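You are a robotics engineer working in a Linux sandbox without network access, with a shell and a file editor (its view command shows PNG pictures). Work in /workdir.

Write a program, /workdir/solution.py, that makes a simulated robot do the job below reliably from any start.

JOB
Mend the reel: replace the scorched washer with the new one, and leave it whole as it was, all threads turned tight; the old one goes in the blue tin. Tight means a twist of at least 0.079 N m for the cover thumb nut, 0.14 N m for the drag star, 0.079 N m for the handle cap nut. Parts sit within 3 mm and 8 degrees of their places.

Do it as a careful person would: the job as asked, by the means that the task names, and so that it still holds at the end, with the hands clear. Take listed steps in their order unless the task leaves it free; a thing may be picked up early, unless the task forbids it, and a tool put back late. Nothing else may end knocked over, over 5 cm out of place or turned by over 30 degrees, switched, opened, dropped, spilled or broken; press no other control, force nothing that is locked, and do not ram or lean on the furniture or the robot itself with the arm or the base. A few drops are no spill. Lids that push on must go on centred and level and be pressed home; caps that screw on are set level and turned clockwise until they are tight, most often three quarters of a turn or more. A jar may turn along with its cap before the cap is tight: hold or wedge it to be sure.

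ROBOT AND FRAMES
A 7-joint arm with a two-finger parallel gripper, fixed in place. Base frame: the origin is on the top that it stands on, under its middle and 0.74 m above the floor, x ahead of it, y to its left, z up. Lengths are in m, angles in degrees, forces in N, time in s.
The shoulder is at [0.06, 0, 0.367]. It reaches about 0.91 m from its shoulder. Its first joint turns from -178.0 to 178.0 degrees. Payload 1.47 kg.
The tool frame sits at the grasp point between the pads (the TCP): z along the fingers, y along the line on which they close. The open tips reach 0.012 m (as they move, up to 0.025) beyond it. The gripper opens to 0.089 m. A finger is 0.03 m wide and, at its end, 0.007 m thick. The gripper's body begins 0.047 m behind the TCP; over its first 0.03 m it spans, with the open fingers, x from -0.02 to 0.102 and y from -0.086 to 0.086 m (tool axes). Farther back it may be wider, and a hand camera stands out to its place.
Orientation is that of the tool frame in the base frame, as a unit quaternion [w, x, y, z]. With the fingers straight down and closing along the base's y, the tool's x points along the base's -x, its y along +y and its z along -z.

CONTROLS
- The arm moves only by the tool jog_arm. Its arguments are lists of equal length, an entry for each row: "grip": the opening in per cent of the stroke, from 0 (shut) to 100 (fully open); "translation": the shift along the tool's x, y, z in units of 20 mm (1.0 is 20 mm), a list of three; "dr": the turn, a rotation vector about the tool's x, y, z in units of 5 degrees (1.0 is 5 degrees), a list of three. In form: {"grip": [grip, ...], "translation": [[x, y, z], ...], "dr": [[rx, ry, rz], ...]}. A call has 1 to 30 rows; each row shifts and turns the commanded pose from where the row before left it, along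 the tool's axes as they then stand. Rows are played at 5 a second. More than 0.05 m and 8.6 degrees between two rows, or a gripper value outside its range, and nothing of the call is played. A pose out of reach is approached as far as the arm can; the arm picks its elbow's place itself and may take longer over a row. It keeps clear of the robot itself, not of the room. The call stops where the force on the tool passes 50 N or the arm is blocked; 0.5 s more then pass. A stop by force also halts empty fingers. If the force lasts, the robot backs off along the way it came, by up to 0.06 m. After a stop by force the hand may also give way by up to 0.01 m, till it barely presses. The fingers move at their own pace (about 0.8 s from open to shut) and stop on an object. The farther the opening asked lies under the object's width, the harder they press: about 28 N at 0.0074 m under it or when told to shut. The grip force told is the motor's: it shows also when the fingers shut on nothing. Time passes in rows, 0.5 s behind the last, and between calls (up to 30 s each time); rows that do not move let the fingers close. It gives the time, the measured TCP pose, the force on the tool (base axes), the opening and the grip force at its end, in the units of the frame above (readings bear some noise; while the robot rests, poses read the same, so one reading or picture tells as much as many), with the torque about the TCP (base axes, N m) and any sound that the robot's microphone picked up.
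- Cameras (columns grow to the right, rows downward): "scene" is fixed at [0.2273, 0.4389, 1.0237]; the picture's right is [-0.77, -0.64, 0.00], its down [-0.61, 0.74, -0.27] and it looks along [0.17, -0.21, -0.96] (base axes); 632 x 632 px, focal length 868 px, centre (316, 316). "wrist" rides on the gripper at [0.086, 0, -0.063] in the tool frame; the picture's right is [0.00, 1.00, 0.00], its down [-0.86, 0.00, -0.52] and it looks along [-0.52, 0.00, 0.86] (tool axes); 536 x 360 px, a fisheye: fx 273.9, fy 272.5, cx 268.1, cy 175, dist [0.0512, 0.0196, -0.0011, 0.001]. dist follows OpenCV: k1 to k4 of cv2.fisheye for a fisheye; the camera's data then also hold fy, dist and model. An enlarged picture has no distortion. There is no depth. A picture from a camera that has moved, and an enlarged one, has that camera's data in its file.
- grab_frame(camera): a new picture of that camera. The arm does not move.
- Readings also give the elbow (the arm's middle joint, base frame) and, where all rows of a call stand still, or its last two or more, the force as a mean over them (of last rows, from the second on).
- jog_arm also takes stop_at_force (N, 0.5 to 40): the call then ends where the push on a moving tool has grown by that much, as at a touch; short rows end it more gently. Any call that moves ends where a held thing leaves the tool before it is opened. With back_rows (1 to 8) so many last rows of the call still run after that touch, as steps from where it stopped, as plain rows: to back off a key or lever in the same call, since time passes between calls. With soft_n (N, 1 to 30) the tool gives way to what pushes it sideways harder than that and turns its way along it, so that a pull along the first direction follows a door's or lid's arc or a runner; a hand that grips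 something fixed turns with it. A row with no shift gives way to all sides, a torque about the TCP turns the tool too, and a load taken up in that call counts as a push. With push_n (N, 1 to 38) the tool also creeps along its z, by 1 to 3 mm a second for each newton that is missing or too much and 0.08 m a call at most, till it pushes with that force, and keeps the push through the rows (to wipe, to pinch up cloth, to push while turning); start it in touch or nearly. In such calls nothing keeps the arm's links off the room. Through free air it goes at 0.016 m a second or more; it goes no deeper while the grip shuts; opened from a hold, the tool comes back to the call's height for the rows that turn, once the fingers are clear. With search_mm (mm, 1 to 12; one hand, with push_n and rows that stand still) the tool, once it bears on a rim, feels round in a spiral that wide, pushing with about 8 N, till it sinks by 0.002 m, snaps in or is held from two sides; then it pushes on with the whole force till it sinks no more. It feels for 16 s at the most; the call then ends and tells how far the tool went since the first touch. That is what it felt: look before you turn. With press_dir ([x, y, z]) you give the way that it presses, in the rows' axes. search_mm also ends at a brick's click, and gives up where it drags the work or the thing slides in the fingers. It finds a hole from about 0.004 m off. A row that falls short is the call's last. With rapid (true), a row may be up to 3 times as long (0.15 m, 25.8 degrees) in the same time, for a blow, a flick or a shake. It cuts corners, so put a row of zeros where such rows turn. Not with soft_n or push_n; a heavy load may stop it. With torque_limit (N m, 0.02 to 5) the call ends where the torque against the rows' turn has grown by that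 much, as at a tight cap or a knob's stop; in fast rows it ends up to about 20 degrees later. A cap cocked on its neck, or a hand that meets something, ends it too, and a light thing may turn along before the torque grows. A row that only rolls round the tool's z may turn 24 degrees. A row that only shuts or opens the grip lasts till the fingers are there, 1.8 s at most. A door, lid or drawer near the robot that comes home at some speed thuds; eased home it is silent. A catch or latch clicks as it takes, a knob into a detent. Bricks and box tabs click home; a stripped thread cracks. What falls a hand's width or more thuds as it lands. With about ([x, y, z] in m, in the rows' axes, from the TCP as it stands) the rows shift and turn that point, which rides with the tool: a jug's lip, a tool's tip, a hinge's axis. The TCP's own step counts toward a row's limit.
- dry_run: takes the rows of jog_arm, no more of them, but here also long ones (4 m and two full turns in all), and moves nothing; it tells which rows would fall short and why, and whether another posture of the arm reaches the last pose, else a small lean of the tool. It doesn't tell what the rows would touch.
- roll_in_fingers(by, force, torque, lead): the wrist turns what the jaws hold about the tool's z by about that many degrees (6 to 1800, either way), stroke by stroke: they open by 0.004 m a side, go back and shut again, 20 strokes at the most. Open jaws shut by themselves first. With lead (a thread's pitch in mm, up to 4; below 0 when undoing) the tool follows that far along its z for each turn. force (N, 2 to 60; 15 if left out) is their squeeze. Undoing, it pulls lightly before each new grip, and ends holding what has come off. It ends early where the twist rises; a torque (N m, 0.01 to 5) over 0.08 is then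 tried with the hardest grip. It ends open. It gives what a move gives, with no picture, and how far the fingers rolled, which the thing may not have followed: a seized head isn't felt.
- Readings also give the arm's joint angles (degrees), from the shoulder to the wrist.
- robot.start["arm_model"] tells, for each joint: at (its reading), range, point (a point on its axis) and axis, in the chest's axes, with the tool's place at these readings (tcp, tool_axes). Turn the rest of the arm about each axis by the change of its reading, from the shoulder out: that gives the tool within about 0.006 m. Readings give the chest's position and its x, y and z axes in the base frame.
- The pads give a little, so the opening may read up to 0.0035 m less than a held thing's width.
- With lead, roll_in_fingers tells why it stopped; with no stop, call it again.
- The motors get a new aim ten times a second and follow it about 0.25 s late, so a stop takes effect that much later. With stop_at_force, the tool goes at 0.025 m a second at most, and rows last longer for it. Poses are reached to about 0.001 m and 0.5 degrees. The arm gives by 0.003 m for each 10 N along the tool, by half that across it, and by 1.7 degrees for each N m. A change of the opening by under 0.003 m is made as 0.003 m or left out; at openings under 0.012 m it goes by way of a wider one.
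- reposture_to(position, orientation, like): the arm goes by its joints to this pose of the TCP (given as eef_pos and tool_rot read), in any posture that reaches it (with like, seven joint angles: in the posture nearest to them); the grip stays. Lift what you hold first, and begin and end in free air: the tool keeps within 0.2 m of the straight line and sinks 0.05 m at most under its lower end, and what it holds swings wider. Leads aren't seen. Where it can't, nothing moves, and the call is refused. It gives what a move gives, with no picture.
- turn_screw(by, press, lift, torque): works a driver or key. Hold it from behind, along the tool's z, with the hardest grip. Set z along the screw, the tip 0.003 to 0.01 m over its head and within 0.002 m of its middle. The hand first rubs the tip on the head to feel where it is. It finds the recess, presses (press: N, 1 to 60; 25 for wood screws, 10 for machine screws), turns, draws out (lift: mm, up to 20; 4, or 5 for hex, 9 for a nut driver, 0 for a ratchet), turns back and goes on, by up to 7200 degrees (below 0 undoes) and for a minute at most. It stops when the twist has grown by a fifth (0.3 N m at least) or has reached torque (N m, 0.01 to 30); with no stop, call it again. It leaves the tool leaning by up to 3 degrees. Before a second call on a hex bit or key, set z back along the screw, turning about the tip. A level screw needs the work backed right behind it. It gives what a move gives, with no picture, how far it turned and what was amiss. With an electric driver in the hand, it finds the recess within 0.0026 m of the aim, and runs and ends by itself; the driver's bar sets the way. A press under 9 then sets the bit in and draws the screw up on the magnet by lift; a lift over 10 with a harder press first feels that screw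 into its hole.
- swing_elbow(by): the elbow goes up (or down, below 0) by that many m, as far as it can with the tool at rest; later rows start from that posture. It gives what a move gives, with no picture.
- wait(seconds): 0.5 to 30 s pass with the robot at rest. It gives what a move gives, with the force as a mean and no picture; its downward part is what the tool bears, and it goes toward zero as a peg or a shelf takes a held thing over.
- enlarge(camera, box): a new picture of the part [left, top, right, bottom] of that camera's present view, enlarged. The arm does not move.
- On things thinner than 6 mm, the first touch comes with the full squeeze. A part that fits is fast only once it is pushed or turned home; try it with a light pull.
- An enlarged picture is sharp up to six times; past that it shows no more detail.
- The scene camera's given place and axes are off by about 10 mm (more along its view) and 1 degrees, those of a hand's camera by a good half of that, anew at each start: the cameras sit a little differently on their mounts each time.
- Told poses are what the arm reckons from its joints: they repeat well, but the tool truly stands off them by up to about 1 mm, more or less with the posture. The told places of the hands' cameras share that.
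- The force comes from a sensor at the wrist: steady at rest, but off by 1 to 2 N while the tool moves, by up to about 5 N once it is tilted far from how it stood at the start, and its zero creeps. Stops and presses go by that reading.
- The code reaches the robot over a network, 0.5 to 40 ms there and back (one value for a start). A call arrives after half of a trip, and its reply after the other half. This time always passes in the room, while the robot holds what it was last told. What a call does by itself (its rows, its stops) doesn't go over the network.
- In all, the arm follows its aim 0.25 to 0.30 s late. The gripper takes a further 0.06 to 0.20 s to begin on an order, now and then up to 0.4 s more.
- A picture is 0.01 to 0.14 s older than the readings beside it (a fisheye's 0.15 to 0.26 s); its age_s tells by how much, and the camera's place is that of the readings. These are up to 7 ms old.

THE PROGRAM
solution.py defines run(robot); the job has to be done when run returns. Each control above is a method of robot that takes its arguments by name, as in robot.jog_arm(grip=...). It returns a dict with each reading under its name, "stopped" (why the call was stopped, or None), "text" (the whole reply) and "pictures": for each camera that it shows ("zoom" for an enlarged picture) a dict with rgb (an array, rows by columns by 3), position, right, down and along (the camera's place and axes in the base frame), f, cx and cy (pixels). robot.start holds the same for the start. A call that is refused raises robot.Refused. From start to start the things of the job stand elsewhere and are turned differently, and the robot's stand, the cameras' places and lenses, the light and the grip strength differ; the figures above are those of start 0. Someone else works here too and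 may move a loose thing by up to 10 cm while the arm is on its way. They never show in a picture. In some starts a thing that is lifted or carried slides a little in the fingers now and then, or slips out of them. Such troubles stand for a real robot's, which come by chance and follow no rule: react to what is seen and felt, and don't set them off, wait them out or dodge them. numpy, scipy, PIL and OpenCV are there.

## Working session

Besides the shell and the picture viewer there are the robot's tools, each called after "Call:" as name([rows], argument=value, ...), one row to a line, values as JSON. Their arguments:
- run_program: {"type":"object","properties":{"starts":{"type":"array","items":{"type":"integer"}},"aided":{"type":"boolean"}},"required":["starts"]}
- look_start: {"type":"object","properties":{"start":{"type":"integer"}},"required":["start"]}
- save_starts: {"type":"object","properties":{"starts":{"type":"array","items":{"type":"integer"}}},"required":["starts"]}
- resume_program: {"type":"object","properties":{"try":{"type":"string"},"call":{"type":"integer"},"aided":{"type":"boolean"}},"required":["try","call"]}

Start 0 reads:
t: 0.0
eef_pos: [0.1127, 0.373, 0.3746]
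tool_rot: [0.0, 0.001, 1.0, -0.001]
ft_force: [0.0, 0.0, 0.0]
wrist_torque: [0.0, 0.0, 0.0]
width: 0.0888
finger_force: 0.1
joint angles: [72.2, -19.7, 8.5, 128.6, 3.0, 71.0, -100.7]
elbow: [0.0369, -0.0449, 0.6601]
chest position: [-0.0001, -0.0001, 0.367]
chest axes: [[1.0, -0.0002, 0.0], [0.0002, 1.0, 0.0], [0.0, 0.0, 1.0]]
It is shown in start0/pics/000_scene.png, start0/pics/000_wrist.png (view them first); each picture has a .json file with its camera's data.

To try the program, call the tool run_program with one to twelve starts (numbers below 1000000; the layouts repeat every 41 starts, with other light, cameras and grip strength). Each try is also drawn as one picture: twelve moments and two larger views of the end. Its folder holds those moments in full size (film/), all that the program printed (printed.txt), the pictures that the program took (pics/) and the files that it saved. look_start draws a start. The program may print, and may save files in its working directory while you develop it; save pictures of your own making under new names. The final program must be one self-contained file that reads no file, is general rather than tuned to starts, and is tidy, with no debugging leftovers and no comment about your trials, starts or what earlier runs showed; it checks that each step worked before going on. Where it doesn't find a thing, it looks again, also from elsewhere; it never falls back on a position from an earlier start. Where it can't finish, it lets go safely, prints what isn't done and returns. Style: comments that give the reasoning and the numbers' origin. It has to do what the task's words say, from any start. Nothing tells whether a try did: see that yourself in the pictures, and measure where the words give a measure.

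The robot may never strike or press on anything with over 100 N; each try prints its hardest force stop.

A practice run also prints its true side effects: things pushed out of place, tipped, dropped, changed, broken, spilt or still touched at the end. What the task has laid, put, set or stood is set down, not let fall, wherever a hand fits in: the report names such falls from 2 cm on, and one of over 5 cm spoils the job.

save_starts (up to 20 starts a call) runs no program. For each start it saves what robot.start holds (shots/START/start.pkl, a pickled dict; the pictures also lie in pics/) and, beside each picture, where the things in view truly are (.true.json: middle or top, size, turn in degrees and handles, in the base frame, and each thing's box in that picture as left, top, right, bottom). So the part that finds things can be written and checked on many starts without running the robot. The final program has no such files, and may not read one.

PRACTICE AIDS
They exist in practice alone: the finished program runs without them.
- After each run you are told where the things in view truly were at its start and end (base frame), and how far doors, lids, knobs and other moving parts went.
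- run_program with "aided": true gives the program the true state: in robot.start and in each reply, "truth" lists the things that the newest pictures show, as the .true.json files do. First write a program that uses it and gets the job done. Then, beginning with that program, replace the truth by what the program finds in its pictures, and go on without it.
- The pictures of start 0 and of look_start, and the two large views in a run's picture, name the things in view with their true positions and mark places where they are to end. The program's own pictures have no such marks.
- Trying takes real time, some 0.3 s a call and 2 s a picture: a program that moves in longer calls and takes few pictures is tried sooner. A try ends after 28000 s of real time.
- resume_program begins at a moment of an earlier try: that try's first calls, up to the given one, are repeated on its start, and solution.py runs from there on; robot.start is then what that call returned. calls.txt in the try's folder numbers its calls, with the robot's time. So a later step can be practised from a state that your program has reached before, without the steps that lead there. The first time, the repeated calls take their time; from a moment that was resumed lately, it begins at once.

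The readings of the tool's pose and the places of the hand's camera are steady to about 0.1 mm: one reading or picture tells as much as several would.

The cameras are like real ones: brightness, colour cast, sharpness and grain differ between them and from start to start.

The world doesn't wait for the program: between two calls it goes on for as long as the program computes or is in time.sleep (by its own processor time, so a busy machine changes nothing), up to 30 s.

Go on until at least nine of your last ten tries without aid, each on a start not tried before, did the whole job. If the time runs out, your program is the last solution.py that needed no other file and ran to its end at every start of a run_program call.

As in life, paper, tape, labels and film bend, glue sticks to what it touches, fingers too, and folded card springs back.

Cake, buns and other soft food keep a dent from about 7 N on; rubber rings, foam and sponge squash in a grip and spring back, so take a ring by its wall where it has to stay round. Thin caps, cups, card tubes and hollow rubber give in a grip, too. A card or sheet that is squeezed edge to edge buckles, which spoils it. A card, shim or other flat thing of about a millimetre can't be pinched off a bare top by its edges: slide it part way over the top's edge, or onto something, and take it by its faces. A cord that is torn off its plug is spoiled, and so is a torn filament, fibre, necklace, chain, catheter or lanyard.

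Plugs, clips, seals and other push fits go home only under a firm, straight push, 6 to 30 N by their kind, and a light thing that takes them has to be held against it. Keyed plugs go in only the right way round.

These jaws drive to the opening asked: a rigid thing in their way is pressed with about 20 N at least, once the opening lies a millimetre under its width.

```bash
cd /workdir; ls -laR . | head -50; cat start0/pics/*.json; nproc; python3 -c "import cv2, numpy, scipy; print(cv2.__version__, numpy.__version__, scipy.__version__)"
```

```text
.:
total 16
drwxr-xr-x  4 agent agent 4096 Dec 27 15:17 .
drwxr-xr-x 22 root  root  4096 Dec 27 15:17 ..
drwxr-xr-x  2 agent agent 4096 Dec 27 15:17 pics
drwxr-xr-x  3 agent agent 4096 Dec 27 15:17 start0

./pics:
total 8
drwxr-xr-x 2 agent agent 4096 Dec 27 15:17 .
drwxr-xr-x 4 agent agent 4096 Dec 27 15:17 ..

./start0:
total 12
drwxr-xr-x 3 agent agent 4096 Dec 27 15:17 .
drwxr-xr-x 4 agent agent 4096 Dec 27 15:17 ..
drwxr-xr-x 2 agent agent 4096 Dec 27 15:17 pics

./start0/pics:
total 800
drwxr-xr-x 2 agent agent   4096 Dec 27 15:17 .
drwxr-xr-x 3 agent agent   4096 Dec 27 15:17 ..
-rw-r--r-- 1 agent agent    197 Jan  1  1970 000_scene.json
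-rw-r--r-- 1 agent agent 546639 Jan  1  1970 000_scene.png
-rw-r--r-- 1 agent agent    268 Jan  1  1970 000_wrist.json
-rw-r--r-- 1 agent agent 251080 Jan  1  1970 000_wrist.png
{"position": [0.2273, 0.4389, 1.0237], "right": [-0.7725, -0.635, 0.0], "down": [-0.612, 0.7444, -0.2671], "along": [0.1696, -0.2063, -0.9637], "f": 868.2, "cx": 316.0, "cy": 316.0, "age_s": 0.101}{"position": [0.026, 0.3735, 0.4366], "right": [0.0012, 1.0, -0.0025], "down": [0.8561, 0.0003, 0.517], "along": [0.517, -0.0027, -0.8561], "f": 273.9, "cx": 268.1, "cy": 175.0, "fy": 272.5, "dist": [0.0512, 0.0196, -0.0011, 0.001], "model": "fisheye", "age_s": 0.214}2
4.12.0 2.3.5 1.16.1
```

View /workdir/start0/pics/000_scene.png

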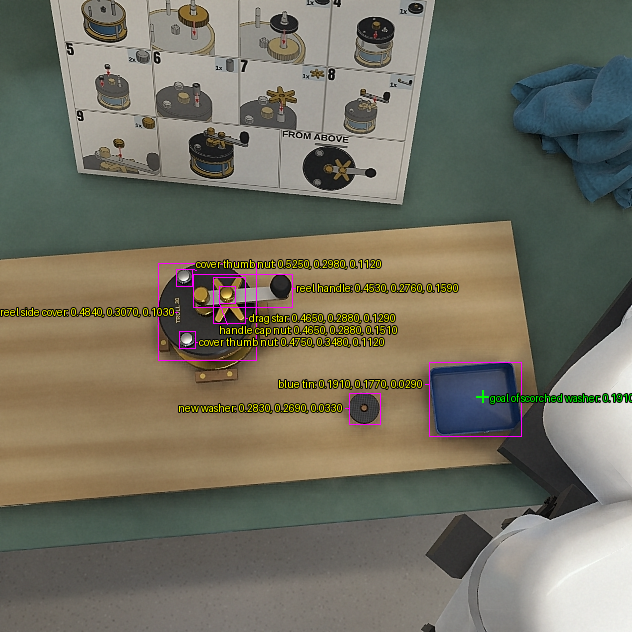

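View /workdir/start0/pics/000_wrist.png

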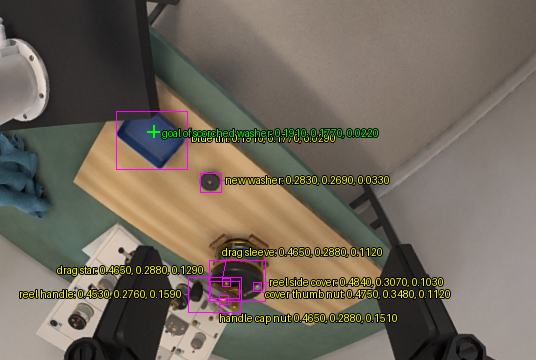

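Call:
save_starts(starts=[0,1,2,3,4,5,6,7,8,9,10,11,12,13,14,15,16,17,18,19])

```text
shots/0: start.pkl, pics/000_scene.true.json, pics/000_wrist.true.json
shots/1: start.pkl, pics/000_scene.true.json, pics/000_wrist.true.json
shots/2: start.pkl, pics/000_scene.true.json, pics/000_wrist.true.json
shots/3: start.pkl, pics/000_scene.true.json, pics/000_wrist.true.json
shots/4: start.pkl, pics/000_scene.true.json, pics/000_wrist.true.json
shots/5: start.pkl, pics/000_scene.true.json, pics/000_wrist.true.json
shots/6: start.pkl, pics/000_scene.true.json, pics/000_wrist.true.json
shots/7: start.pkl, pics/000_scene.true.json, pics/000_wrist.true.json
shots/8: start.pkl, pics/000_scene.true.json, pics/000_wrist.true.json
shots/9: start.pkl, pics/000_scene.true.json, pics/000_wrist.true.json
shots/10: start.pkl, pics/000_scene.true.json, pics/000_wrist.true.json
shots/11: start.pkl, pics/000_scene.true.json, pics/000_wrist.true.json
shots/12: start.pkl, pics/000_scene.true.json, pics/000_wrist.true.json
shots/13: start.pkl, pics/000_scene.true.json, pics/000_wrist.true.json
shots/14: start.pkl, pics/000_scene.true.json, pics/000_wrist.true.json
shots/15: start.pkl, pics/000_scene.true.json, pics/000_wrist.true.json
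shots/16: start.pkl, pics/000_scene.true.json, pics/000_wrist.true.json
shots/17: start.pkl, pics/000_scene.true.json, pics/000_wrist.true.json
shots/18: start.pkl, pics/000_scene.true.json, pics/000_wrist.true.json
shots/19: start.pkl, pics/000_scene.true.json, pics/000_wrist.true.json
```

Call:
look_start(start=1)

```text
t: 0.0
eef_pos: [0.244, -0.4355, 0.4024]
tool_rot: [0.0, -0.002, 1.0, 0.0]
ft_force: [0.0, 0.0, 0.0]
wrist_torque: [0.0, 0.0, 0.0]
width: 0.0888
finger_force: 0.0
joint angles: [-66.0, -1.3, -1.1, 106.0, 0.0, 75.3, 112.7]
elbow: [0.0778, -0.0422, 0.6609]
chest position: [0.0001, 0.0, 0.3671]
chest axes: [[1.0, 0.0004, 0.0], [-0.0004, 1.0, 0.0], [0.0, 0.0, 1.0]]
pictures: runs/002_start1/pics/000_scene.png, runs/002_start1/pics/000_wrist.png
```

```bash
cd /workdir; ls -R shots/0 runs; cat shots/0/pics/000_scene.true.json; echo; python3 -c "
import pickle
d=pickle.load(open('shots/0/start.pkl','rb'))
for k,v in d.items():
    if k!='pictures': print(k, v)
    else:
        for c,p in v.items(): print(c,{a:(b if a!='rgb' else b.shape) for a,b in p.items()})
"
```

```text
runs:
002_start1

runs/002_start1:
pics

runs/002_start1/pics:
000_scene.json
000_scene.png
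000_wrist.json
000_wrist.png

shots/0:
pics
start.pkl

shots/0/pics:
000_scene.json
000_scene.png
000_scene.true.json
000_wrist.json
000_wrist.png
000_wrist.true.json
{"time_s": 0.0, "things": [{"name": "new washer", "centre": [0.283, 0.269, 0.033], "size": [0.036, 0.036, 0.006], "yaw": -135.0, "tilt": 0, "foot_top_z": [0.03, 0.036], "box": [349, 393, 380, 424]}, {"name": "reel side cover", "centre": [0.484, 0.307, 0.103], "size": [0.108, 0.108, 0.037], "yaw": -135.0, "tilt": 0, "foot_top_z": [0.084, 0.121], "box": [158, 263, 256, 360]}, {"name": "drag sleeve", "centre": [0.465, 0.288, 0.112], "size": [0.014, 0.013, 0.024], "yaw": -135.0, "tilt": 0, "foot_top_z": [0.1, 0.124]}, {"name": "reel handle", "centre": [0.453, 0.276, 0.159], "size": [0.105, 0.023, 0.042], "yaw": -135.0, "tilt": 0, "foot_top_z": [0.138, 0.18], "box": [193, 274, 292, 307]}, {"name": "cover thumb nut", "centre": [0.475, 0.348, 0.112], "size": [0.016, 0.015, 0.013], "yaw": -135.0, "tilt": 0, "foot_top_z": [0.106, 0.119], "box": [179, 331, 195, 348]}, {"name": "cover thumb nut", "centre": [0.525, 0.298, 0.112], "size": [0.016, 0.015, 0.013], "yaw": -135.0, "tilt": 0, "foot_top_z": [0.106, 0.119], "box": [176, 269, 192, 286]}, {"name": "drag star", "centre": [0.465, 0.288, 0.129], "size": [0.056, 0.05, 0.01], "yaw": -135.0, "tilt": 0, "foot_top_z": [0.124, 0.134], "box": [213, 277, 245, 323]}, {"name": "handle cap nut", "centre": [0.465, 0.288, 0.151], "size": [0.016, 0.015, 0.013], "yaw": -135.0, "tilt": 0, "foot_top_z": [0.144, 0.157], "box": [219, 286, 235, 303]}, {"name": "tin", "top": [0.191, 0.177, 0.022], "size": [0.09, 0.07], "yaw": -135.0}, {"name": "blue tin", "centre": [0.191, 0.177, 0.029], "size": [0.1, 0.08, 0.022], "yaw": -135.0, "tilt": 0, "foot_top_z": [0.018, 0.04], "box": [429, 362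, 521, 436]}]}
stopped None
text t: 0.0
eef_pos: [0.1127, 0.373, 0.3746]
tool_rot: [0.0, 0.001, 1.0, -0.001]
ft_force: [0.0, 0.0, 0.0]
wrist_torque: [0.0, 0.0, 0.0]
width: 0.0888
finger_force: 0.1
joint angles: [72.2, -19.7, 8.5, 128.6, 3.0, 71.0, -100.7]
elbow: [0.0369, -0.0449, 0.6601]
chest position: [-0.0001, -0.0001, 0.367]
chest axes: [[1.0, -0.0002, 0.0], [0.0002, 1.0, 0.0], [0.0, 0.0, 1.0]]
t 0.0
eef_pos [0.1127, 0.373, 0.3746]
tool_rot [0.0, 0.001, 1.0, -0.001]
ft_force [0.0, 0.0, 0.0]
wrist_torque [0.0, 0.0, 0.0]
width 0.0888
finger_force 0.1
joint angles [72.2, -19.7, 8.5, 128.6, 3.0, 71.0, -100.7]
elbow [0.0369, -0.0449, 0.6601]
chest position [-0.0001, -0.0001, 0.367]
chest axes [[1.0, -0.0002, 0.0], [0.0002, 1.0, 0.0], [0.0, 0.0, 1.0]]
scene {'position': array([0.2273, 0.4389, 1.0237]), 'right': array([-0.7725, -0.635 ,  0.    ]), 'down': array([-0.612 ,  0.7444, -0.2671]), 'along': array([ 0.1696, -0.2063, -0.9637]), 'f': 868.2, 'cx': 316.0, 'cy': 316.0, 'age_s': 0.101, 'rgb': (632, 632, 3)}
wrist {'position': array([0.026 , 0.3735, 0.4366]), 'right': array([ 0.0012,  1.    , -0.0025]), 'down': array([8.561e-01, 3.000e-04, 5.170e-01]), 'along': array([ 0.517 , -0.0027, -0.8561]), 'f': 273.9, 'cx': 268.1, 'cy': 175.0, 'fy': 272.5, 'dist': array([ 0.0512,  0.0196, -0.0011,  0.001 ]), 'model': 'fisheye', 'age_s': 0.214, 'rgb': (360, 536, 3)}
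arm_model {'at': [72.22, -19.67, 8.49, 128.62, 3.01, 70.96, -100.7], 'range': [[-175.0, 175.0], [-116.0, 118.0], [-175.0, 175.0], [-3.0, 181.0], [-175.0, 175.0], [-95.0, 178.0], [-175.0, 175.0]], 'point': [[0.06, 0.0, 0.0], [0.06, 0.0, 0.0], [0.0299, -0.0939, 0.2759], [0.0374, -0.045, 0.2934], [0.0986, 0.2986, 0.2543], [0.0986, 0.2986, 0.2543], [0.1128, 0.3731, 0.1572]], 'axis': [[0.0, 0.0, 1.0], [-0.9523, 0.3053, 0.0], [-0.1028, -0.3205, 0.9417], [-0.9843, 0.1696, -0.0497], [0.1765, 0.9282, -0.3276], [-0.9824, 0.1868, 0.0], [-0.0003, -0.0014, -1.0]], 'slides': [False, False, False, False, False, False, False], 'tcp': [0.1127, 0.3729, 0.0074], 'tool_axes': [[-1.0, 0.0011, 0.0003], [0.0011, 1.0, -0.0014], [-0.0003, -0.0014, -1.0]]}
```

View /workdir/runs/002_start1/pics/000_scene.png

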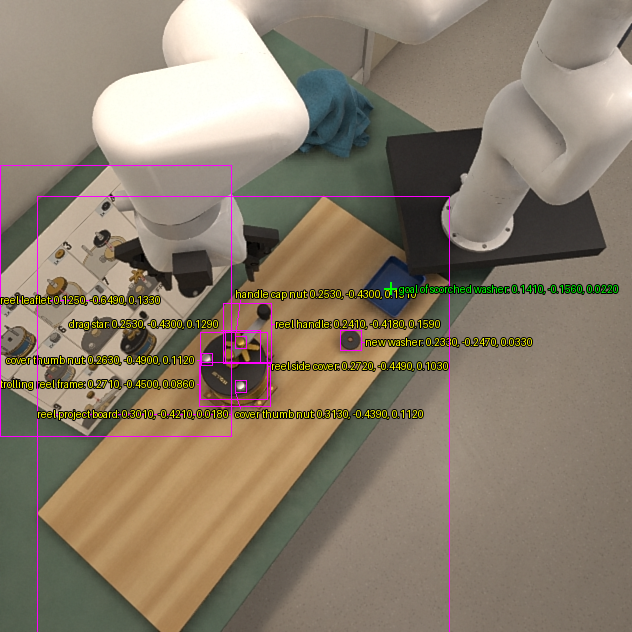

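Call:
save_starts(starts=[20,21,22,23,24,25,26,27,28,29,30,31,32,33,34,35,36,37,38,39])

```text
shots/20: start.pkl, pics/000_scene.true.json, pics/000_wrist.true.json
shots/21: start.pkl, pics/000_scene.true.json, pics/000_wrist.true.json
shots/22: start.pkl, pics/000_scene.true.json, pics/000_wrist.true.json
shots/23: start.pkl, pics/000_scene.true.json, pics/000_wrist.true.json
shots/24: start.pkl, pics/000_scene.true.json, pics/000_wrist.true.json
shots/25: start.pkl, pics/000_scene.true.json, pics/000_wrist.true.json
shots/26: start.pkl, pics/000_scene.true.json, pics/000_wrist.true.json
shots/27: start.pkl, pics/000_scene.true.json, pics/000_wrist.true.json
shots/28: start.pkl, pics/000_scene.true.json, pics/000_wrist.true.json
shots/29: start.pkl, pics/000_scene.true.json, pics/000_wrist.true.json
shots/30: start.pkl, pics/000_scene.true.json, pics/000_wrist.true.json
shots/31: start.pkl, pics/000_scene.true.json, pics/000_wrist.true.json
shots/32: start.pkl, pics/000_scene.true.json, pics/000_wrist.true.json
shots/33: start.pkl, pics/000_scene.true.json, pics/000_wrist.true.json
shots/34: start.pkl, pics/000_scene.true.json, pics/000_wrist.true.json
shots/35: start.pkl, pics/000_scene.true.json, pics/000_wrist.true.json
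shots/36: start.pkl, pics/000_scene.true.json, pics/000_wrist.true.json
shots/37: start.pkl, pics/000_scene.true.json, pics/000_wrist.true.json
shots/38: start.pkl, pics/000_scene.true.json, pics/000_wrist.true.json
shots/39: start.pkl, pics/000_scene.true.json, pics/000_wrist.true.json
```

Call:
save_starts(starts=[40,41,42])

```text
shots/40: start.pkl, pics/000_scene.true.json, pics/000_wrist.true.json
shots/41: start.pkl, pics/000_scene.true.json, pics/000_wrist.true.json
shots/42: start.pkl, pics/000_scene.true.json, pics/000_wrist.true.json
```

```bash
cd /workdir; mkdir -p tmp; cat > tmp/ov.py <<'E'
import pickle, json, numpy as np, cv2
ims=[]
for s in range(43):
    d=pickle.load(open(f'shots/{s}/start.pkl','rb'))
    th={}
    for c in ('scene','wrist'):
        for t in json.load(open(f'shots/{s}/pics/000_{c}.true.json'))['things']:
            th.setdefault(t['name'],t)
    g=lambda n:(th[n].get('centre'),th[n]['yaw']) if n in th else None
    print(s,d['eef_pos'],'cov',g('reel side cover'),'hd',g('reel handle'),'st',g('drag star')[1] if g('drag star') else None,'w',g('new washer'),'tin',g('blue tin'))
    im=d['pictures']['scene']['rgb'].copy()
    im=cv2.resize(im,(400,400)); cv2.putText(im,str(s),(5,25),0,1,(255,0,0),2); ims.append(im)
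for k in range(2):
    sub=ims[k*20:k*20+20]
    m=np.vstack([np.hstack(sub[i*5:i*5+5]) for i in range(4)])
    cv2.imwrite(f'tmp/ov{k}.png',m[...,::-1])
E
python3 tmp/ov.py; python3 - <<'E'
import json,glob
names={}
for f in glob.glob('/workdir/shots/*/pics/*.true.json'):
    for t in json.load(open(f))['things']:
        names.setdefault(t['name'],set()).add((tuple(t['size']),tuple(t.get('foot_top_z',()))))
for n,v in names.items(): print(n,v)
E
```

```text
0 [0.1127, 0.373, 0.3746] cov ([0.484, 0.307, 0.103], -135.0) hd ([0.453, 0.276, 0.159], -135.0) st -135.0 w ([0.283, 0.269, 0.033], -135.0) tin ([0.191, 0.177, 0.029], -135.0)
1 [0.244, -0.4355, 0.4024] cov ([0.272, -0.449, 0.103], 135.0) hd ([0.241, -0.418, 0.159], 135.0) st 135.0 w ([0.233, -0.247, 0.033], 135.0) tin None
2 [0.3824, -0.3698, 0.4135] cov ([0.343, -0.449, 0.103], 135.0) hd ([0.312, -0.418, 0.159], 135.0) st 135.0 w ([0.304, -0.247, 0.033], 135.0) tin None
3 [0.3953, 0.2408, 0.356] cov ([0.56, -0.075, 0.103], 180.0) hd ([0.516, -0.075, 0.159], 180.0) st 180.0 w ([0.39, 0.04, 0.033], 180.0) tin ([0.26, 0.04, 0.029], -180.0)
4 [0.4432, -0.1345, 0.3405] cov ([0.56, -0.075, 0.103], 180.0) hd ([0.516, -0.075, 0.159], 180.0) st 180.0 w ([0.39, 0.04, 0.033], 180.0) tin ([0.26, 0.04, 0.029], -180.0)
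5 [0.424, 0.3246, 0.3223] cov ([0.484, 0.308, 0.103], -135.0) hd ([0.453, 0.277, 0.159], -135.0) st -135.0 w ([0.283, 0.269, 0.033], -135.0) tin ([0.191, 0.177, 0.029], -135.0)
6 [0.4629, 0.1567, 0.3576] cov ([0.484, 0.307, 0.103], -135.0) hd ([0.453, 0.276, 0.159], -135.0) st -135.0 w ([0.283, 0.269, 0.033], -135.0) tin ([0.191, 0.177, 0.029], -135.0)
7 [0.2341, -0.3381, 0.3343] cov ([0.308, -0.484, 0.103], 135.0) hd ([0.277, -0.453, 0.159], 135.0) st 135.0 w ([0.269, -0.283, 0.033], 135.0) tin ([0.177, -0.191, 0.029], 135.0)
8 [0.2591, 0.4049, 0.3496] cov ([0.449, 0.343, 0.103], -135.0) hd ([0.418, 0.312, 0.159], -135.0) st -135.0 w ([0.248, 0.304, 0.033], -135.0) tin ([0.156, 0.212, 0.029], -135.0)
9 [0.0371, -0.4938, 0.3961] cov ([0.308, -0.484, 0.103], 135.0) hd ([0.277, -0.453, 0.159], 135.0) st 135.0 w ([0.269, -0.283, 0.033], 135.0) tin None
10 [0.2826, -0.3919, 0.3265] cov ([0.308, -0.484, 0.103], 135.0) hd ([0.277, -0.453, 0.159], 135.0) st 135.0 w ([0.269, -0.283, 0.033], 135.0) tin ([0.177, -0.191, 0.029], 135.0)
11 [0.3575, -0.2938, 0.397] cov ([0.308, -0.484, 0.103], 135.0) hd ([0.277, -0.453, 0.159], 135.0) st 135.0 w ([0.269, -0.283, 0.033], 135.0) tin ([0.177, -0.191, 0.029], 135.0)
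12 [0.4739, 0.0508, 0.3591] cov ([0.449, 0.343, 0.103], -135.0) hd ([0.418, 0.312, 0.159], -135.0) st -135.0 w ([0.248, 0.304, 0.033], -135.0) tin None
13 [0.3703, -0.2767, 0.3885] cov ([0.308, -0.484, 0.103], 135.0) hd ([0.277, -0.453, 0.159], 135.0) st 135.0 w ([0.269, -0.283, 0.033], 135.0) tin ([0.177, -0.191, 0.029], 135.0)
14 [0.4585, -0.1936, 0.3334] cov ([0.308, -0.484, 0.103], 135.0) hd ([0.277, -0.453, 0.159], 135.0) st 135.0 w ([0.269, -0.283, 0.033], 135.0) tin ([0.177, -0.191, 0.029], 135.0)
15 [0.0308, 0.3623, 0.3785] cov ([0.125, 0.56, 0.103], -90.0) hd ([0.125, 0.516, 0.159], -90.0) st -90.0 w ([0.01, 0.39, 0.033], -90.0) tin ([0.01, 0.26, 0.029], -90.0)
16 [0.4518, -0.1013, 0.3715] cov ([0.56, -0.125, 0.103], 180.0) hd ([0.516, -0.125, 0.159], 180.0) st 180.0 w ([0.39, -0.01, 0.033], 180.0) tin ([0.337, 0.064, 0.029], -2.0)
17 [-0.2372, 0.4785, 0.3696] cov ([0.125, 0.56, 0.103], -90.0) hd ([0.125, 0.516, 0.159], -90.0) st -90.0 w ([0.01, 0.39, 0.033], -90.0) tin None
18 [0.0247, -0.3862, 0.3317] cov ([0.308, -0.484, 0.103], 135.0) hd ([0.277, -0.453, 0.159], 135.0) st 135.0 w ([0.269, -0.283, 0.033], 135.0) tin ([0.177, -0.191, 0.029], 135.0)
19 [0.2084, -0.3189, 0.3167] cov ([0.308, -0.484, 0.103], 135.0) hd ([0.277, -0.453, 0.159], 135.0) st 135.0 w ([0.269, -0.283, 0.033], 135.0) tin ([0.177, -0.191, 0.029], 135.0)
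20 [0.4501, -0.1101, 0.3626] cov ([0.308, -0.484, 0.103], 135.0) hd ([0.277, -0.453, 0.159], 135.0) st 135.0 w ([0.269, -0.283, 0.033], 135.0) tin ([0.177, -0.191, 0.029], 135.0)
21 [-0.0652, -0.4516, 0.4209] cov ([0.308, -0.484, 0.103], 135.0) hd ([0.277, -0.453, 0.159], 135.0) st 135.0 w ([0.269, -0.283, 0.033], 135.0) tin None
22 [0.2258, -0.4699, 0.3232] cov ([0.308, -0.484, 0.103], 135.0) hd ([0.277, -0.453, 0.159], 135.0) st 135.0 w ([0.269, -0.283, 0.033], 135.0) tin ([0.177, -0.191, 0.029], 135.0)
23 [0.2481, -0.353, 0.4211] cov ([0.308, -0.484, 0.103], 135.0) hd ([0.277, -0.453, 0.159], 135.0) st 135.0 w ([0.269, -0.283, 0.033], 135.0) tin ([0.177, -0.191, 0.029], 135.0)
24 [0.2771, 0.4434, 0.3531] cov ([0.484, 0.307, 0.103], -135.0) hd ([0.453, 0.276, 0.159], -135.0) st -135.0 w ([0.283, 0.269, 0.033], -135.0) tin ([0.191, 0.177, 0.029], -135.0)
25 [0.1317, 0.3932, 0.4208] cov ([0.484, 0.308, 0.103], -135.0) hd ([0.453, 0.277, 0.159], -135.0) st -135.0 w ([0.283, 0.269, 0.033], -135.0) tin None
26 [0.4593, -0.0605, 0.3153] cov ([0.484, 0.307, 0.103], -135.0) hd ([0.453, 0.276, 0.159], -135.0) st -135.0 w ([0.283, 0.269, 0.033], -135.0) tin None
27 [0.1267, -0.4917, 0.3644] cov ([0.308, -0.484, 0.103], 135.0) hd ([0.277, -0.453, 0.159], 135.0) st 135.0 w ([0.269, -0.283, 0.033], 135.0) tin None
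28 [0.1634, 0.3937, 0.3649] cov ([0.449, 0.343, 0.103], -135.0) hd ([0.418, 0.312, 0.159], -135.0) st -135.0 w ([0.247, 0.304, 0.033], -135.0) tin ([0.156, 0.212, 0.029], -135.0)
29 [0.3109, -0.2674, 0.353] cov ([0.308, -0.484, 0.103], 135.0) hd ([0.277, -0.453, 0.159], 135.0) st 135.0 w ([0.269, -0.283, 0.033], 135.0) tin ([0.177, -0.191, 0.029], 135.0)
30 [0.0292, -0.4275, 0.3651] cov ([0.308, -0.484, 0.103], 135.0) hd ([0.277, -0.453, 0.159], 135.0) st 135.0 w ([0.269, -0.283, 0.033], 135.0) tin ([0.177, -0.191, 0.029], 135.0)
31 [0.2042, -0.3183, 0.3387] cov ([0.308, -0.484, 0.103], 135.0) hd ([0.277, -0.453, 0.159], 135.0) st 135.0 w ([0.269, -0.283, 0.033], 135.0) tin ([0.177, -0.191, 0.029], 135.0)
32 [0.3343, -0.3378, 0.3241] cov ([0.308, -0.484, 0.103], 135.0) hd ([0.277, -0.453, 0.159], 135.0) st 135.0 w ([0.269, -0.283, 0.033], 135.0) tin ([0.177, -0.191, 0.029], 135.0)
33 [0.3947, 0.3005, 0.4063] cov ([0.484, 0.307, 0.103], -135.0) hd ([0.453, 0.276, 0.159], -135.0) st -135.0 w ([0.283, 0.269, 0.033], -135.0) tin ([0.191, 0.177, 0.029], -135.0)
34 [0.3067, -0.3737, 0.4068] cov ([0.51, -0.075, 0.103], 180.0) hd ([0.466, -0.075, 0.159], 180.0) st 180.0 w ([0.34, 0.04, 0.033], 180.0) tin None
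35 [0.2868, -0.2171, 0.3459] cov ([0.308, -0.484, 0.103], 135.0) hd ([0.277, -0.453, 0.159], 135.0) st 135.0 w ([0.269, -0.283, 0.033], 135.0) tin ([0.177, -0.191, 0.029], 135.0)
36 [0.4511, -0.1036, 0.3555] cov ([0.56, -0.075, 0.103], 180.0) hd ([0.516, -0.075, 0.159], 180.0) st 180.0 w ([0.39, 0.04, 0.033], 180.0) tin ([0.26, 0.04, 0.029], -180.0)
37 [0.3721, 0.1225, 0.3739] cov ([0.51, -0.025, 0.103], 180.0) hd ([0.466, -0.025, 0.159], 180.0) st 180.0 w ([0.34, 0.09, 0.033], 180.0) tin ([0.21, 0.09, 0.029], -180.0)
38 [0.247, -0.3921, 0.3793] cov ([0.308, -0.484, 0.103], 135.0) hd ([0.277, -0.453, 0.159], 135.0) st 135.0 w ([0.269, -0.283, 0.033], 135.0) tin ([0.177, -0.191, 0.029], 135.0)
39 [0.4516, -0.1038, 0.3134] cov ([0.308, -0.484, 0.103], 135.0) hd ([0.277, -0.453, 0.159], 135.0) st 135.0 w ([0.269, -0.283, 0.033], 135.0) tin ([0.177, -0.191, 0.029], 135.0)
40 [0.4159, -0.201, 0.3396] cov ([0.308, -0.484, 0.103], 135.0) hd ([0.277, -0.453, 0.159], 135.0) st 135.0 w ([0.269, -0.283, 0.033], 135.0) tin ([0.177, -0.191, 0.029], 135.0)
41 [0.2412, 0.2772, 0.3934] cov ([0.484, 0.307, 0.103], -135.0) hd ([0.453, 0.276, 0.159], -135.0) st -135.0 w ([0.283, 0.269, 0.033], -135.0) tin ([0.191, 0.177, 0.029], -135.0)
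42 [0.2692, -0.3618, 0.4183] cov ([0.272, -0.449, 0.103], 135.0) hd ([0.241, -0.418, 0.159], 135.0) st 135.0 w ([0.233, -0.247, 0.033], 135.0) tin NoneTraceback (most recent call last):
  File "<stdin>", line 5, in <module>
KeyError: 'size'
```

```bash
cd /workdir; python3 - <<'E'
import json,glob
names={}
for f in glob.glob('/workdir/shots/*/pics/*.true.json'):
    for t in json.load(open(f))['things']:
        names.setdefault(t['name'],set()).add((tuple(t.get('size',())),tuple(t.get('foot_top_z',())), tuple(k for k in t if k not in('name','centre','size','yaw','tilt','foot_top_z','box'))))
for n,v in names.items(): print(n,v)
for t in json.load(open('shots/1/pics/000_scene.true.json'))['things']: print(t)
E
```

```text
new washer {((0.036, 0.036, 0.006), (0.03, 0.036), ())}
reel side cover {((0.108, 0.108, 0.037), (0.084, 0.121), ())}
drag sleeve {((0.014, 0.013, 0.024), (0.1, 0.124), ())}
reel handle {((0.105, 0.023, 0.042), (0.138, 0.18), ())}
cover thumb nut {((0.016, 0.015, 0.013), (0.106, 0.119), ())}
drag star {((0.056, 0.05, 0.01), (0.124, 0.134), ())}
handle cap nut {((0.016, 0.015, 0.013), (0.144, 0.157), ())}
tin {((0.09, 0.07), (), ('top',))}
blue tin {((0.1, 0.08, 0.022), (0.018, 0.04), ())}
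trolling reel frame {((0.108, 0.112, 0.135), (0.018, 0.153), ())}
reel project board {((0.76, 0.3, 0.035), (0.0, 0.035), ())}
reel leaflet {((0.42, 0.193, 0.265), (0.0, 0.265), ())}
blue fishing t-shirt {((), (), ('corners', 'top_z', 'own_corners', 'lies_open', 'neck'))}
{'name': 'new washer', 'centre': [0.233, -0.247, 0.033], 'size': [0.036, 0.036, 0.006], 'yaw': 135.0, 'tilt': 0, 'foot_top_z': [0.03, 0.036], 'box': [340, 330, 361, 350]}
{'name': 'reel side cover', 'centre': [0.272, -0.449, 0.103], 'size': [0.108, 0.108, 0.037], 'yaw': 135.0, 'tilt': 0, 'foot_top_z': [0.084, 0.121], 'box': [200, 332, 267, 399]}
{'name': 'reel handle', 'centre': [0.241, -0.418, 0.159], 'size': [0.105, 0.023, 0.042], 'yaw': 135.0, 'tilt': 0, 'foot_top_z': [0.138, 0.18], 'box': [223, 303, 271, 363]}
{'name': 'cover thumb nut', 'centre': [0.313, -0.439, 0.112], 'size': [0.016, 0.015, 0.013], 'yaw': 135.0, 'tilt': 0, 'foot_top_z': [0.106, 0.119], 'box': [235, 380, 246, 392]}
{'name': 'cover thumb nut', 'centre': [0.263, -0.49, 0.112], 'size': [0.016, 0.015, 0.013], 'yaw': 135.0, 'tilt': 0, 'foot_top_z': [0.106, 0.119], 'box': [201, 353, 212, 365]}
{'name': 'drag star', 'centre': [0.253, -0.43, 0.129], 'size': [0.056, 0.05, 0.01], 'yaw': 135.0, 'tilt': 0, 'foot_top_z': [0.124, 0.134], 'box': [225, 330, 260, 363]}
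{'name': 'handle cap nut', 'centre': [0.253, -0.43, 0.151], 'size': [0.016, 0.015, 0.013], 'yaw': 135.0, 'tilt': 0, 'foot_top_z': [0.144, 0.157], 'box': [235, 336, 246, 348]}
{'name': 'tin', 'top': [0.141, -0.156, 0.022], 'size': [0.09, 0.07], 'yaw': 135.0}
{'name': 'trolling reel frame', 'centre': [0.271, -0.45, 0.086], 'size': [0.108, 0.112, 0.135], 'yaw': 135.0, 'tilt': 0, 'foot_top_z': [0.018, 0.153], 'box': [199, 362, 270, 406]}
{'name': 'reel project board', 'centre': [0.301, -0.421, 0.018], 'size': [0.76, 0.3, 0.035], 'yaw': 135.0, 'tilt': 0, 'foot_top_z': [0.0, 0.035], 'box': [37, 196, 449, 632]}
{'name': 'reel leaflet', 'centre': [0.125, -0.649, 0.133], 'size': [0.42, 0.193, 0.265], 'yaw': 138.0, 'tilt': 0, 'foot_top_z': [0.0, 0.265], 'box': [0, 165, 231, 436]}
```

View /workdir/tmp/ov0.png

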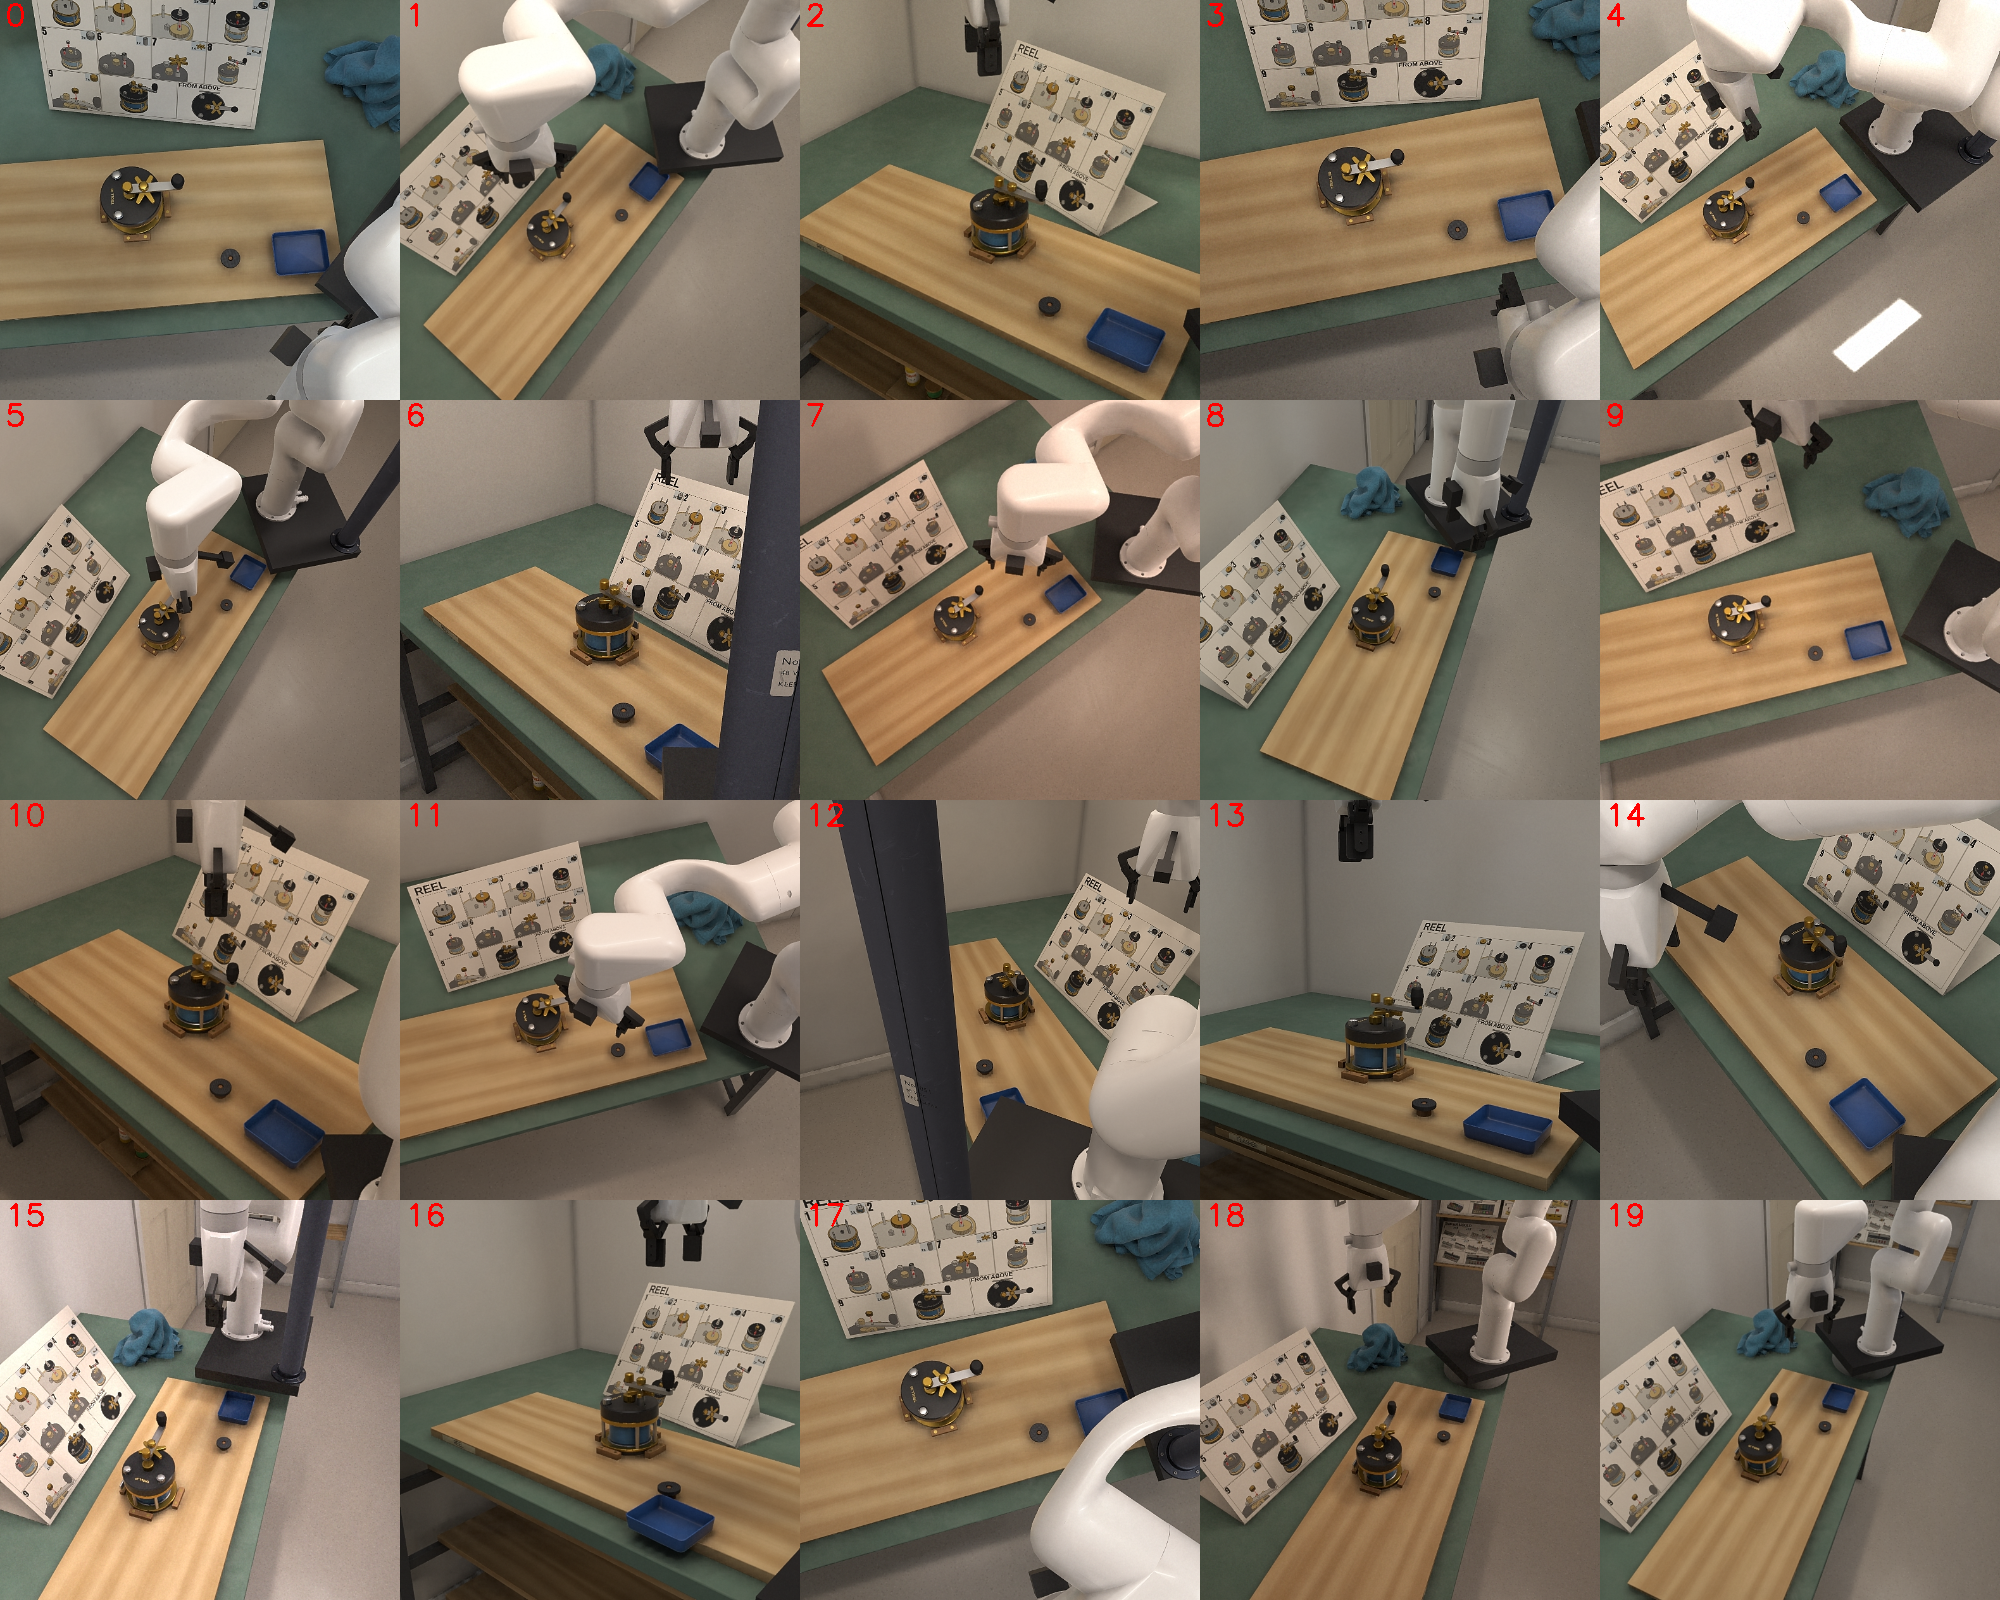

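View /workdir/tmp/ov1.png

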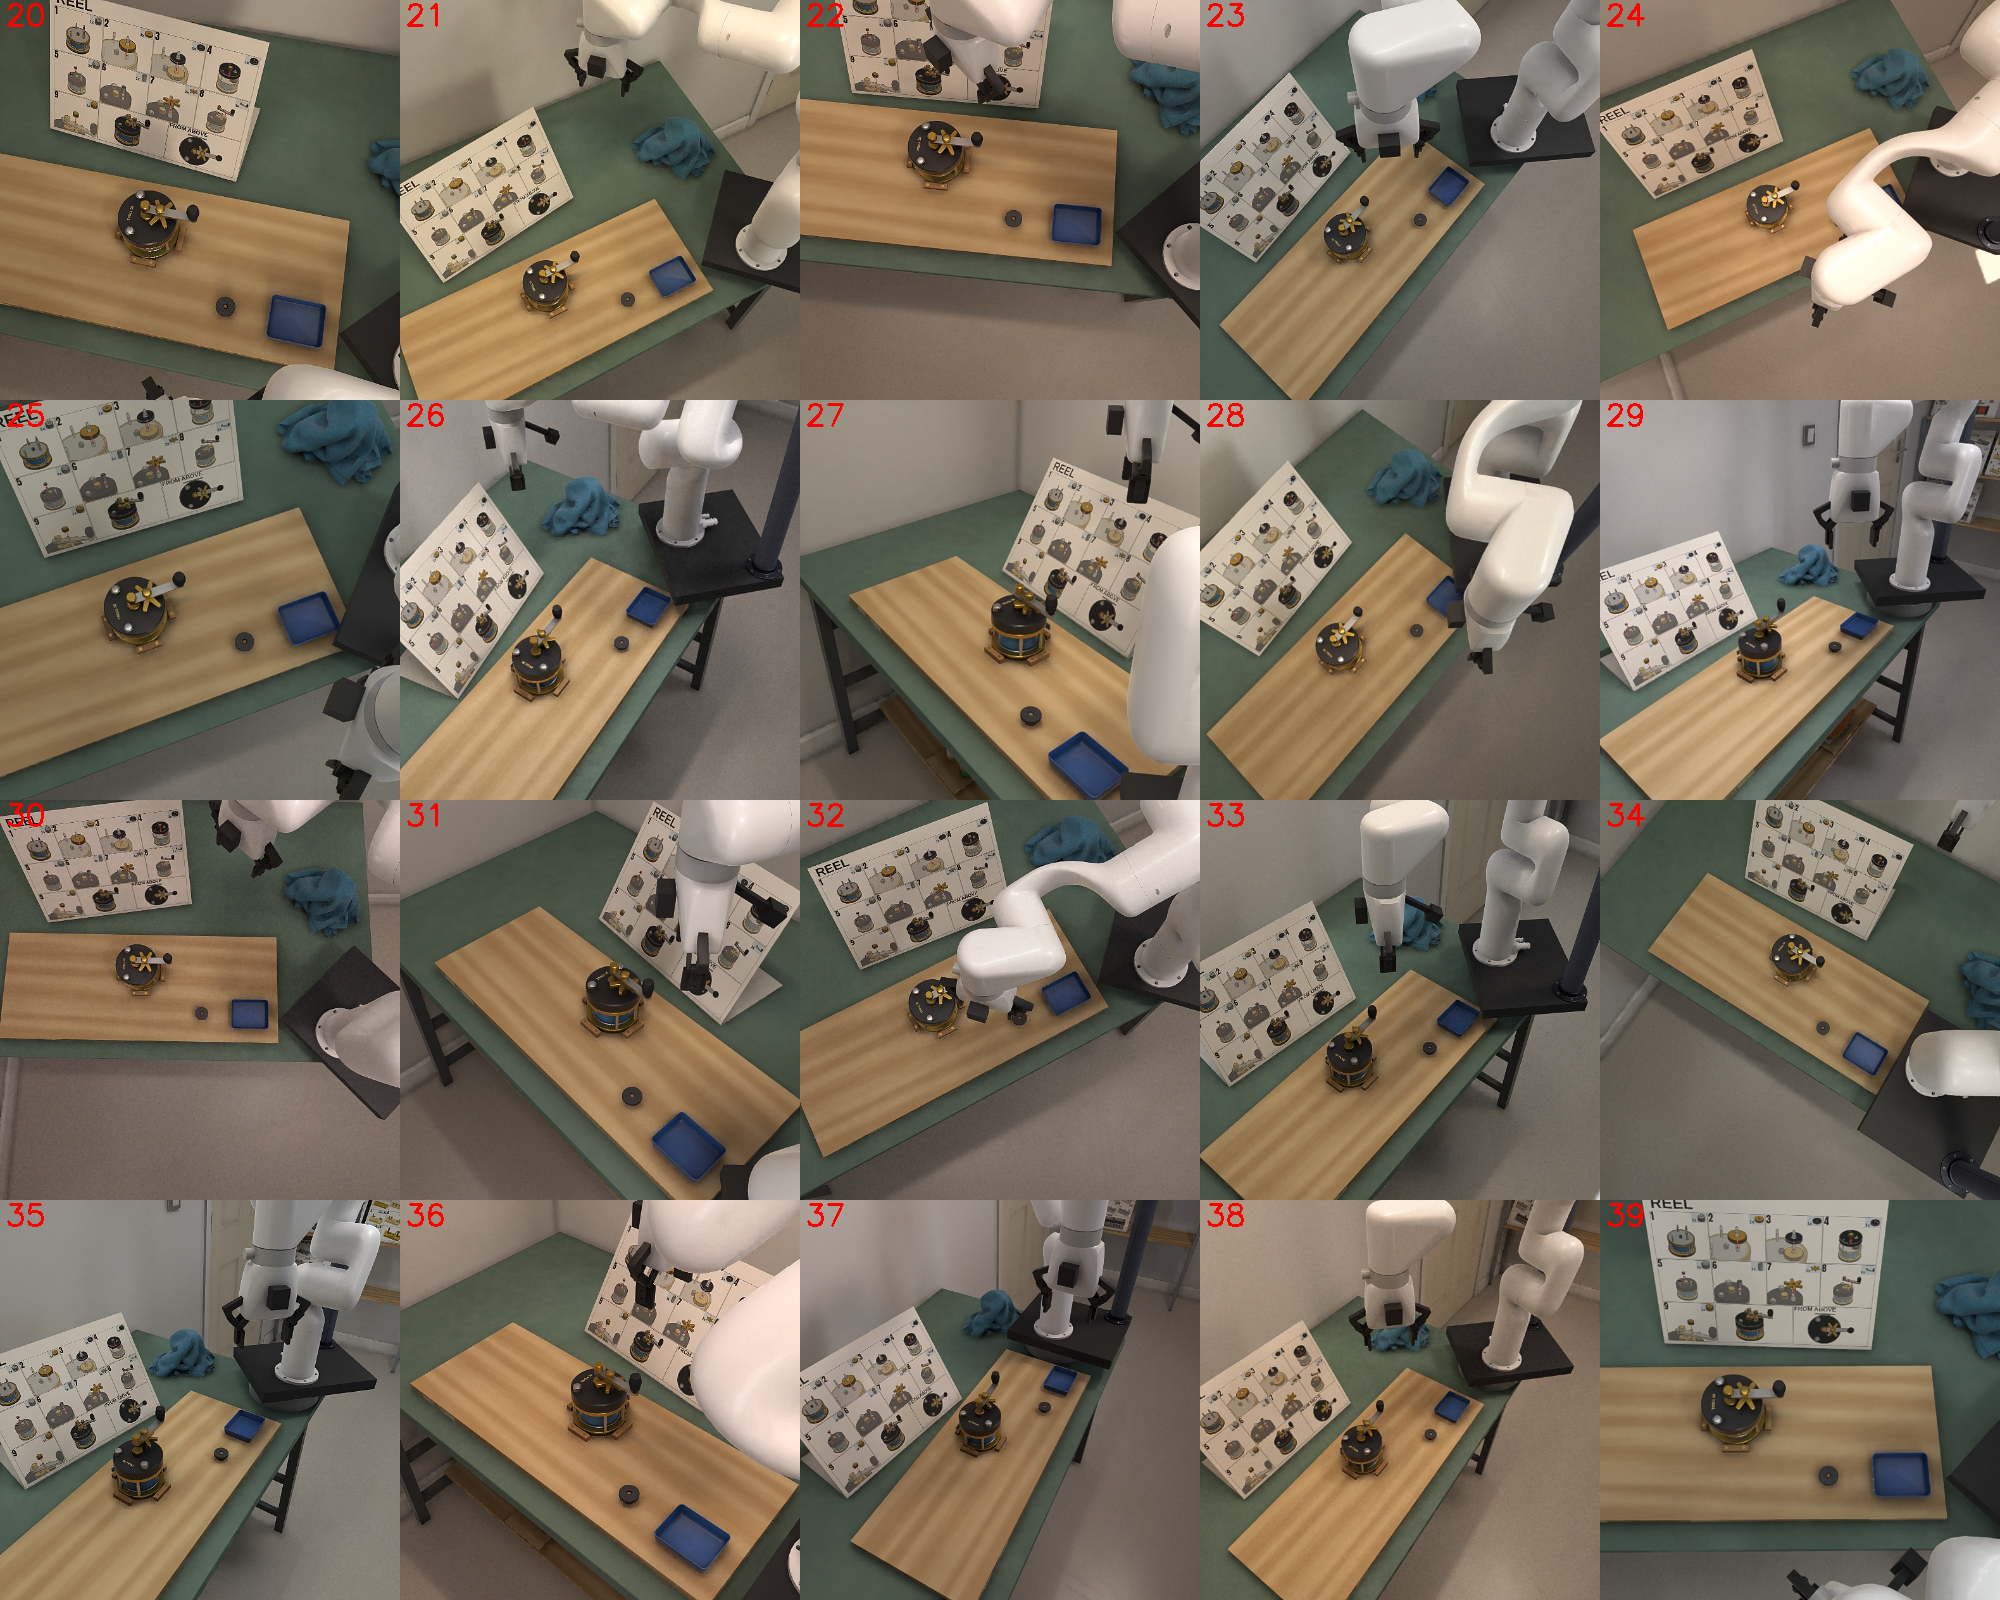

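```bash
cd /workdir; cat > solution.py <<'E'
import numpy as np
def run(robot):
    for box in ([90,0,280,130],[270,0,460,130],[90,100,280,240],[270,100,460,240],[140,265,310,410],[320,390,400,470]):
        r=robot.enlarge(camera='scene',box=box)
        print(r['text'], r['pictures']['zoom']['rgb'].shape)
    print(robot.start.get('truth'))
E
```

```text
(no output)
```

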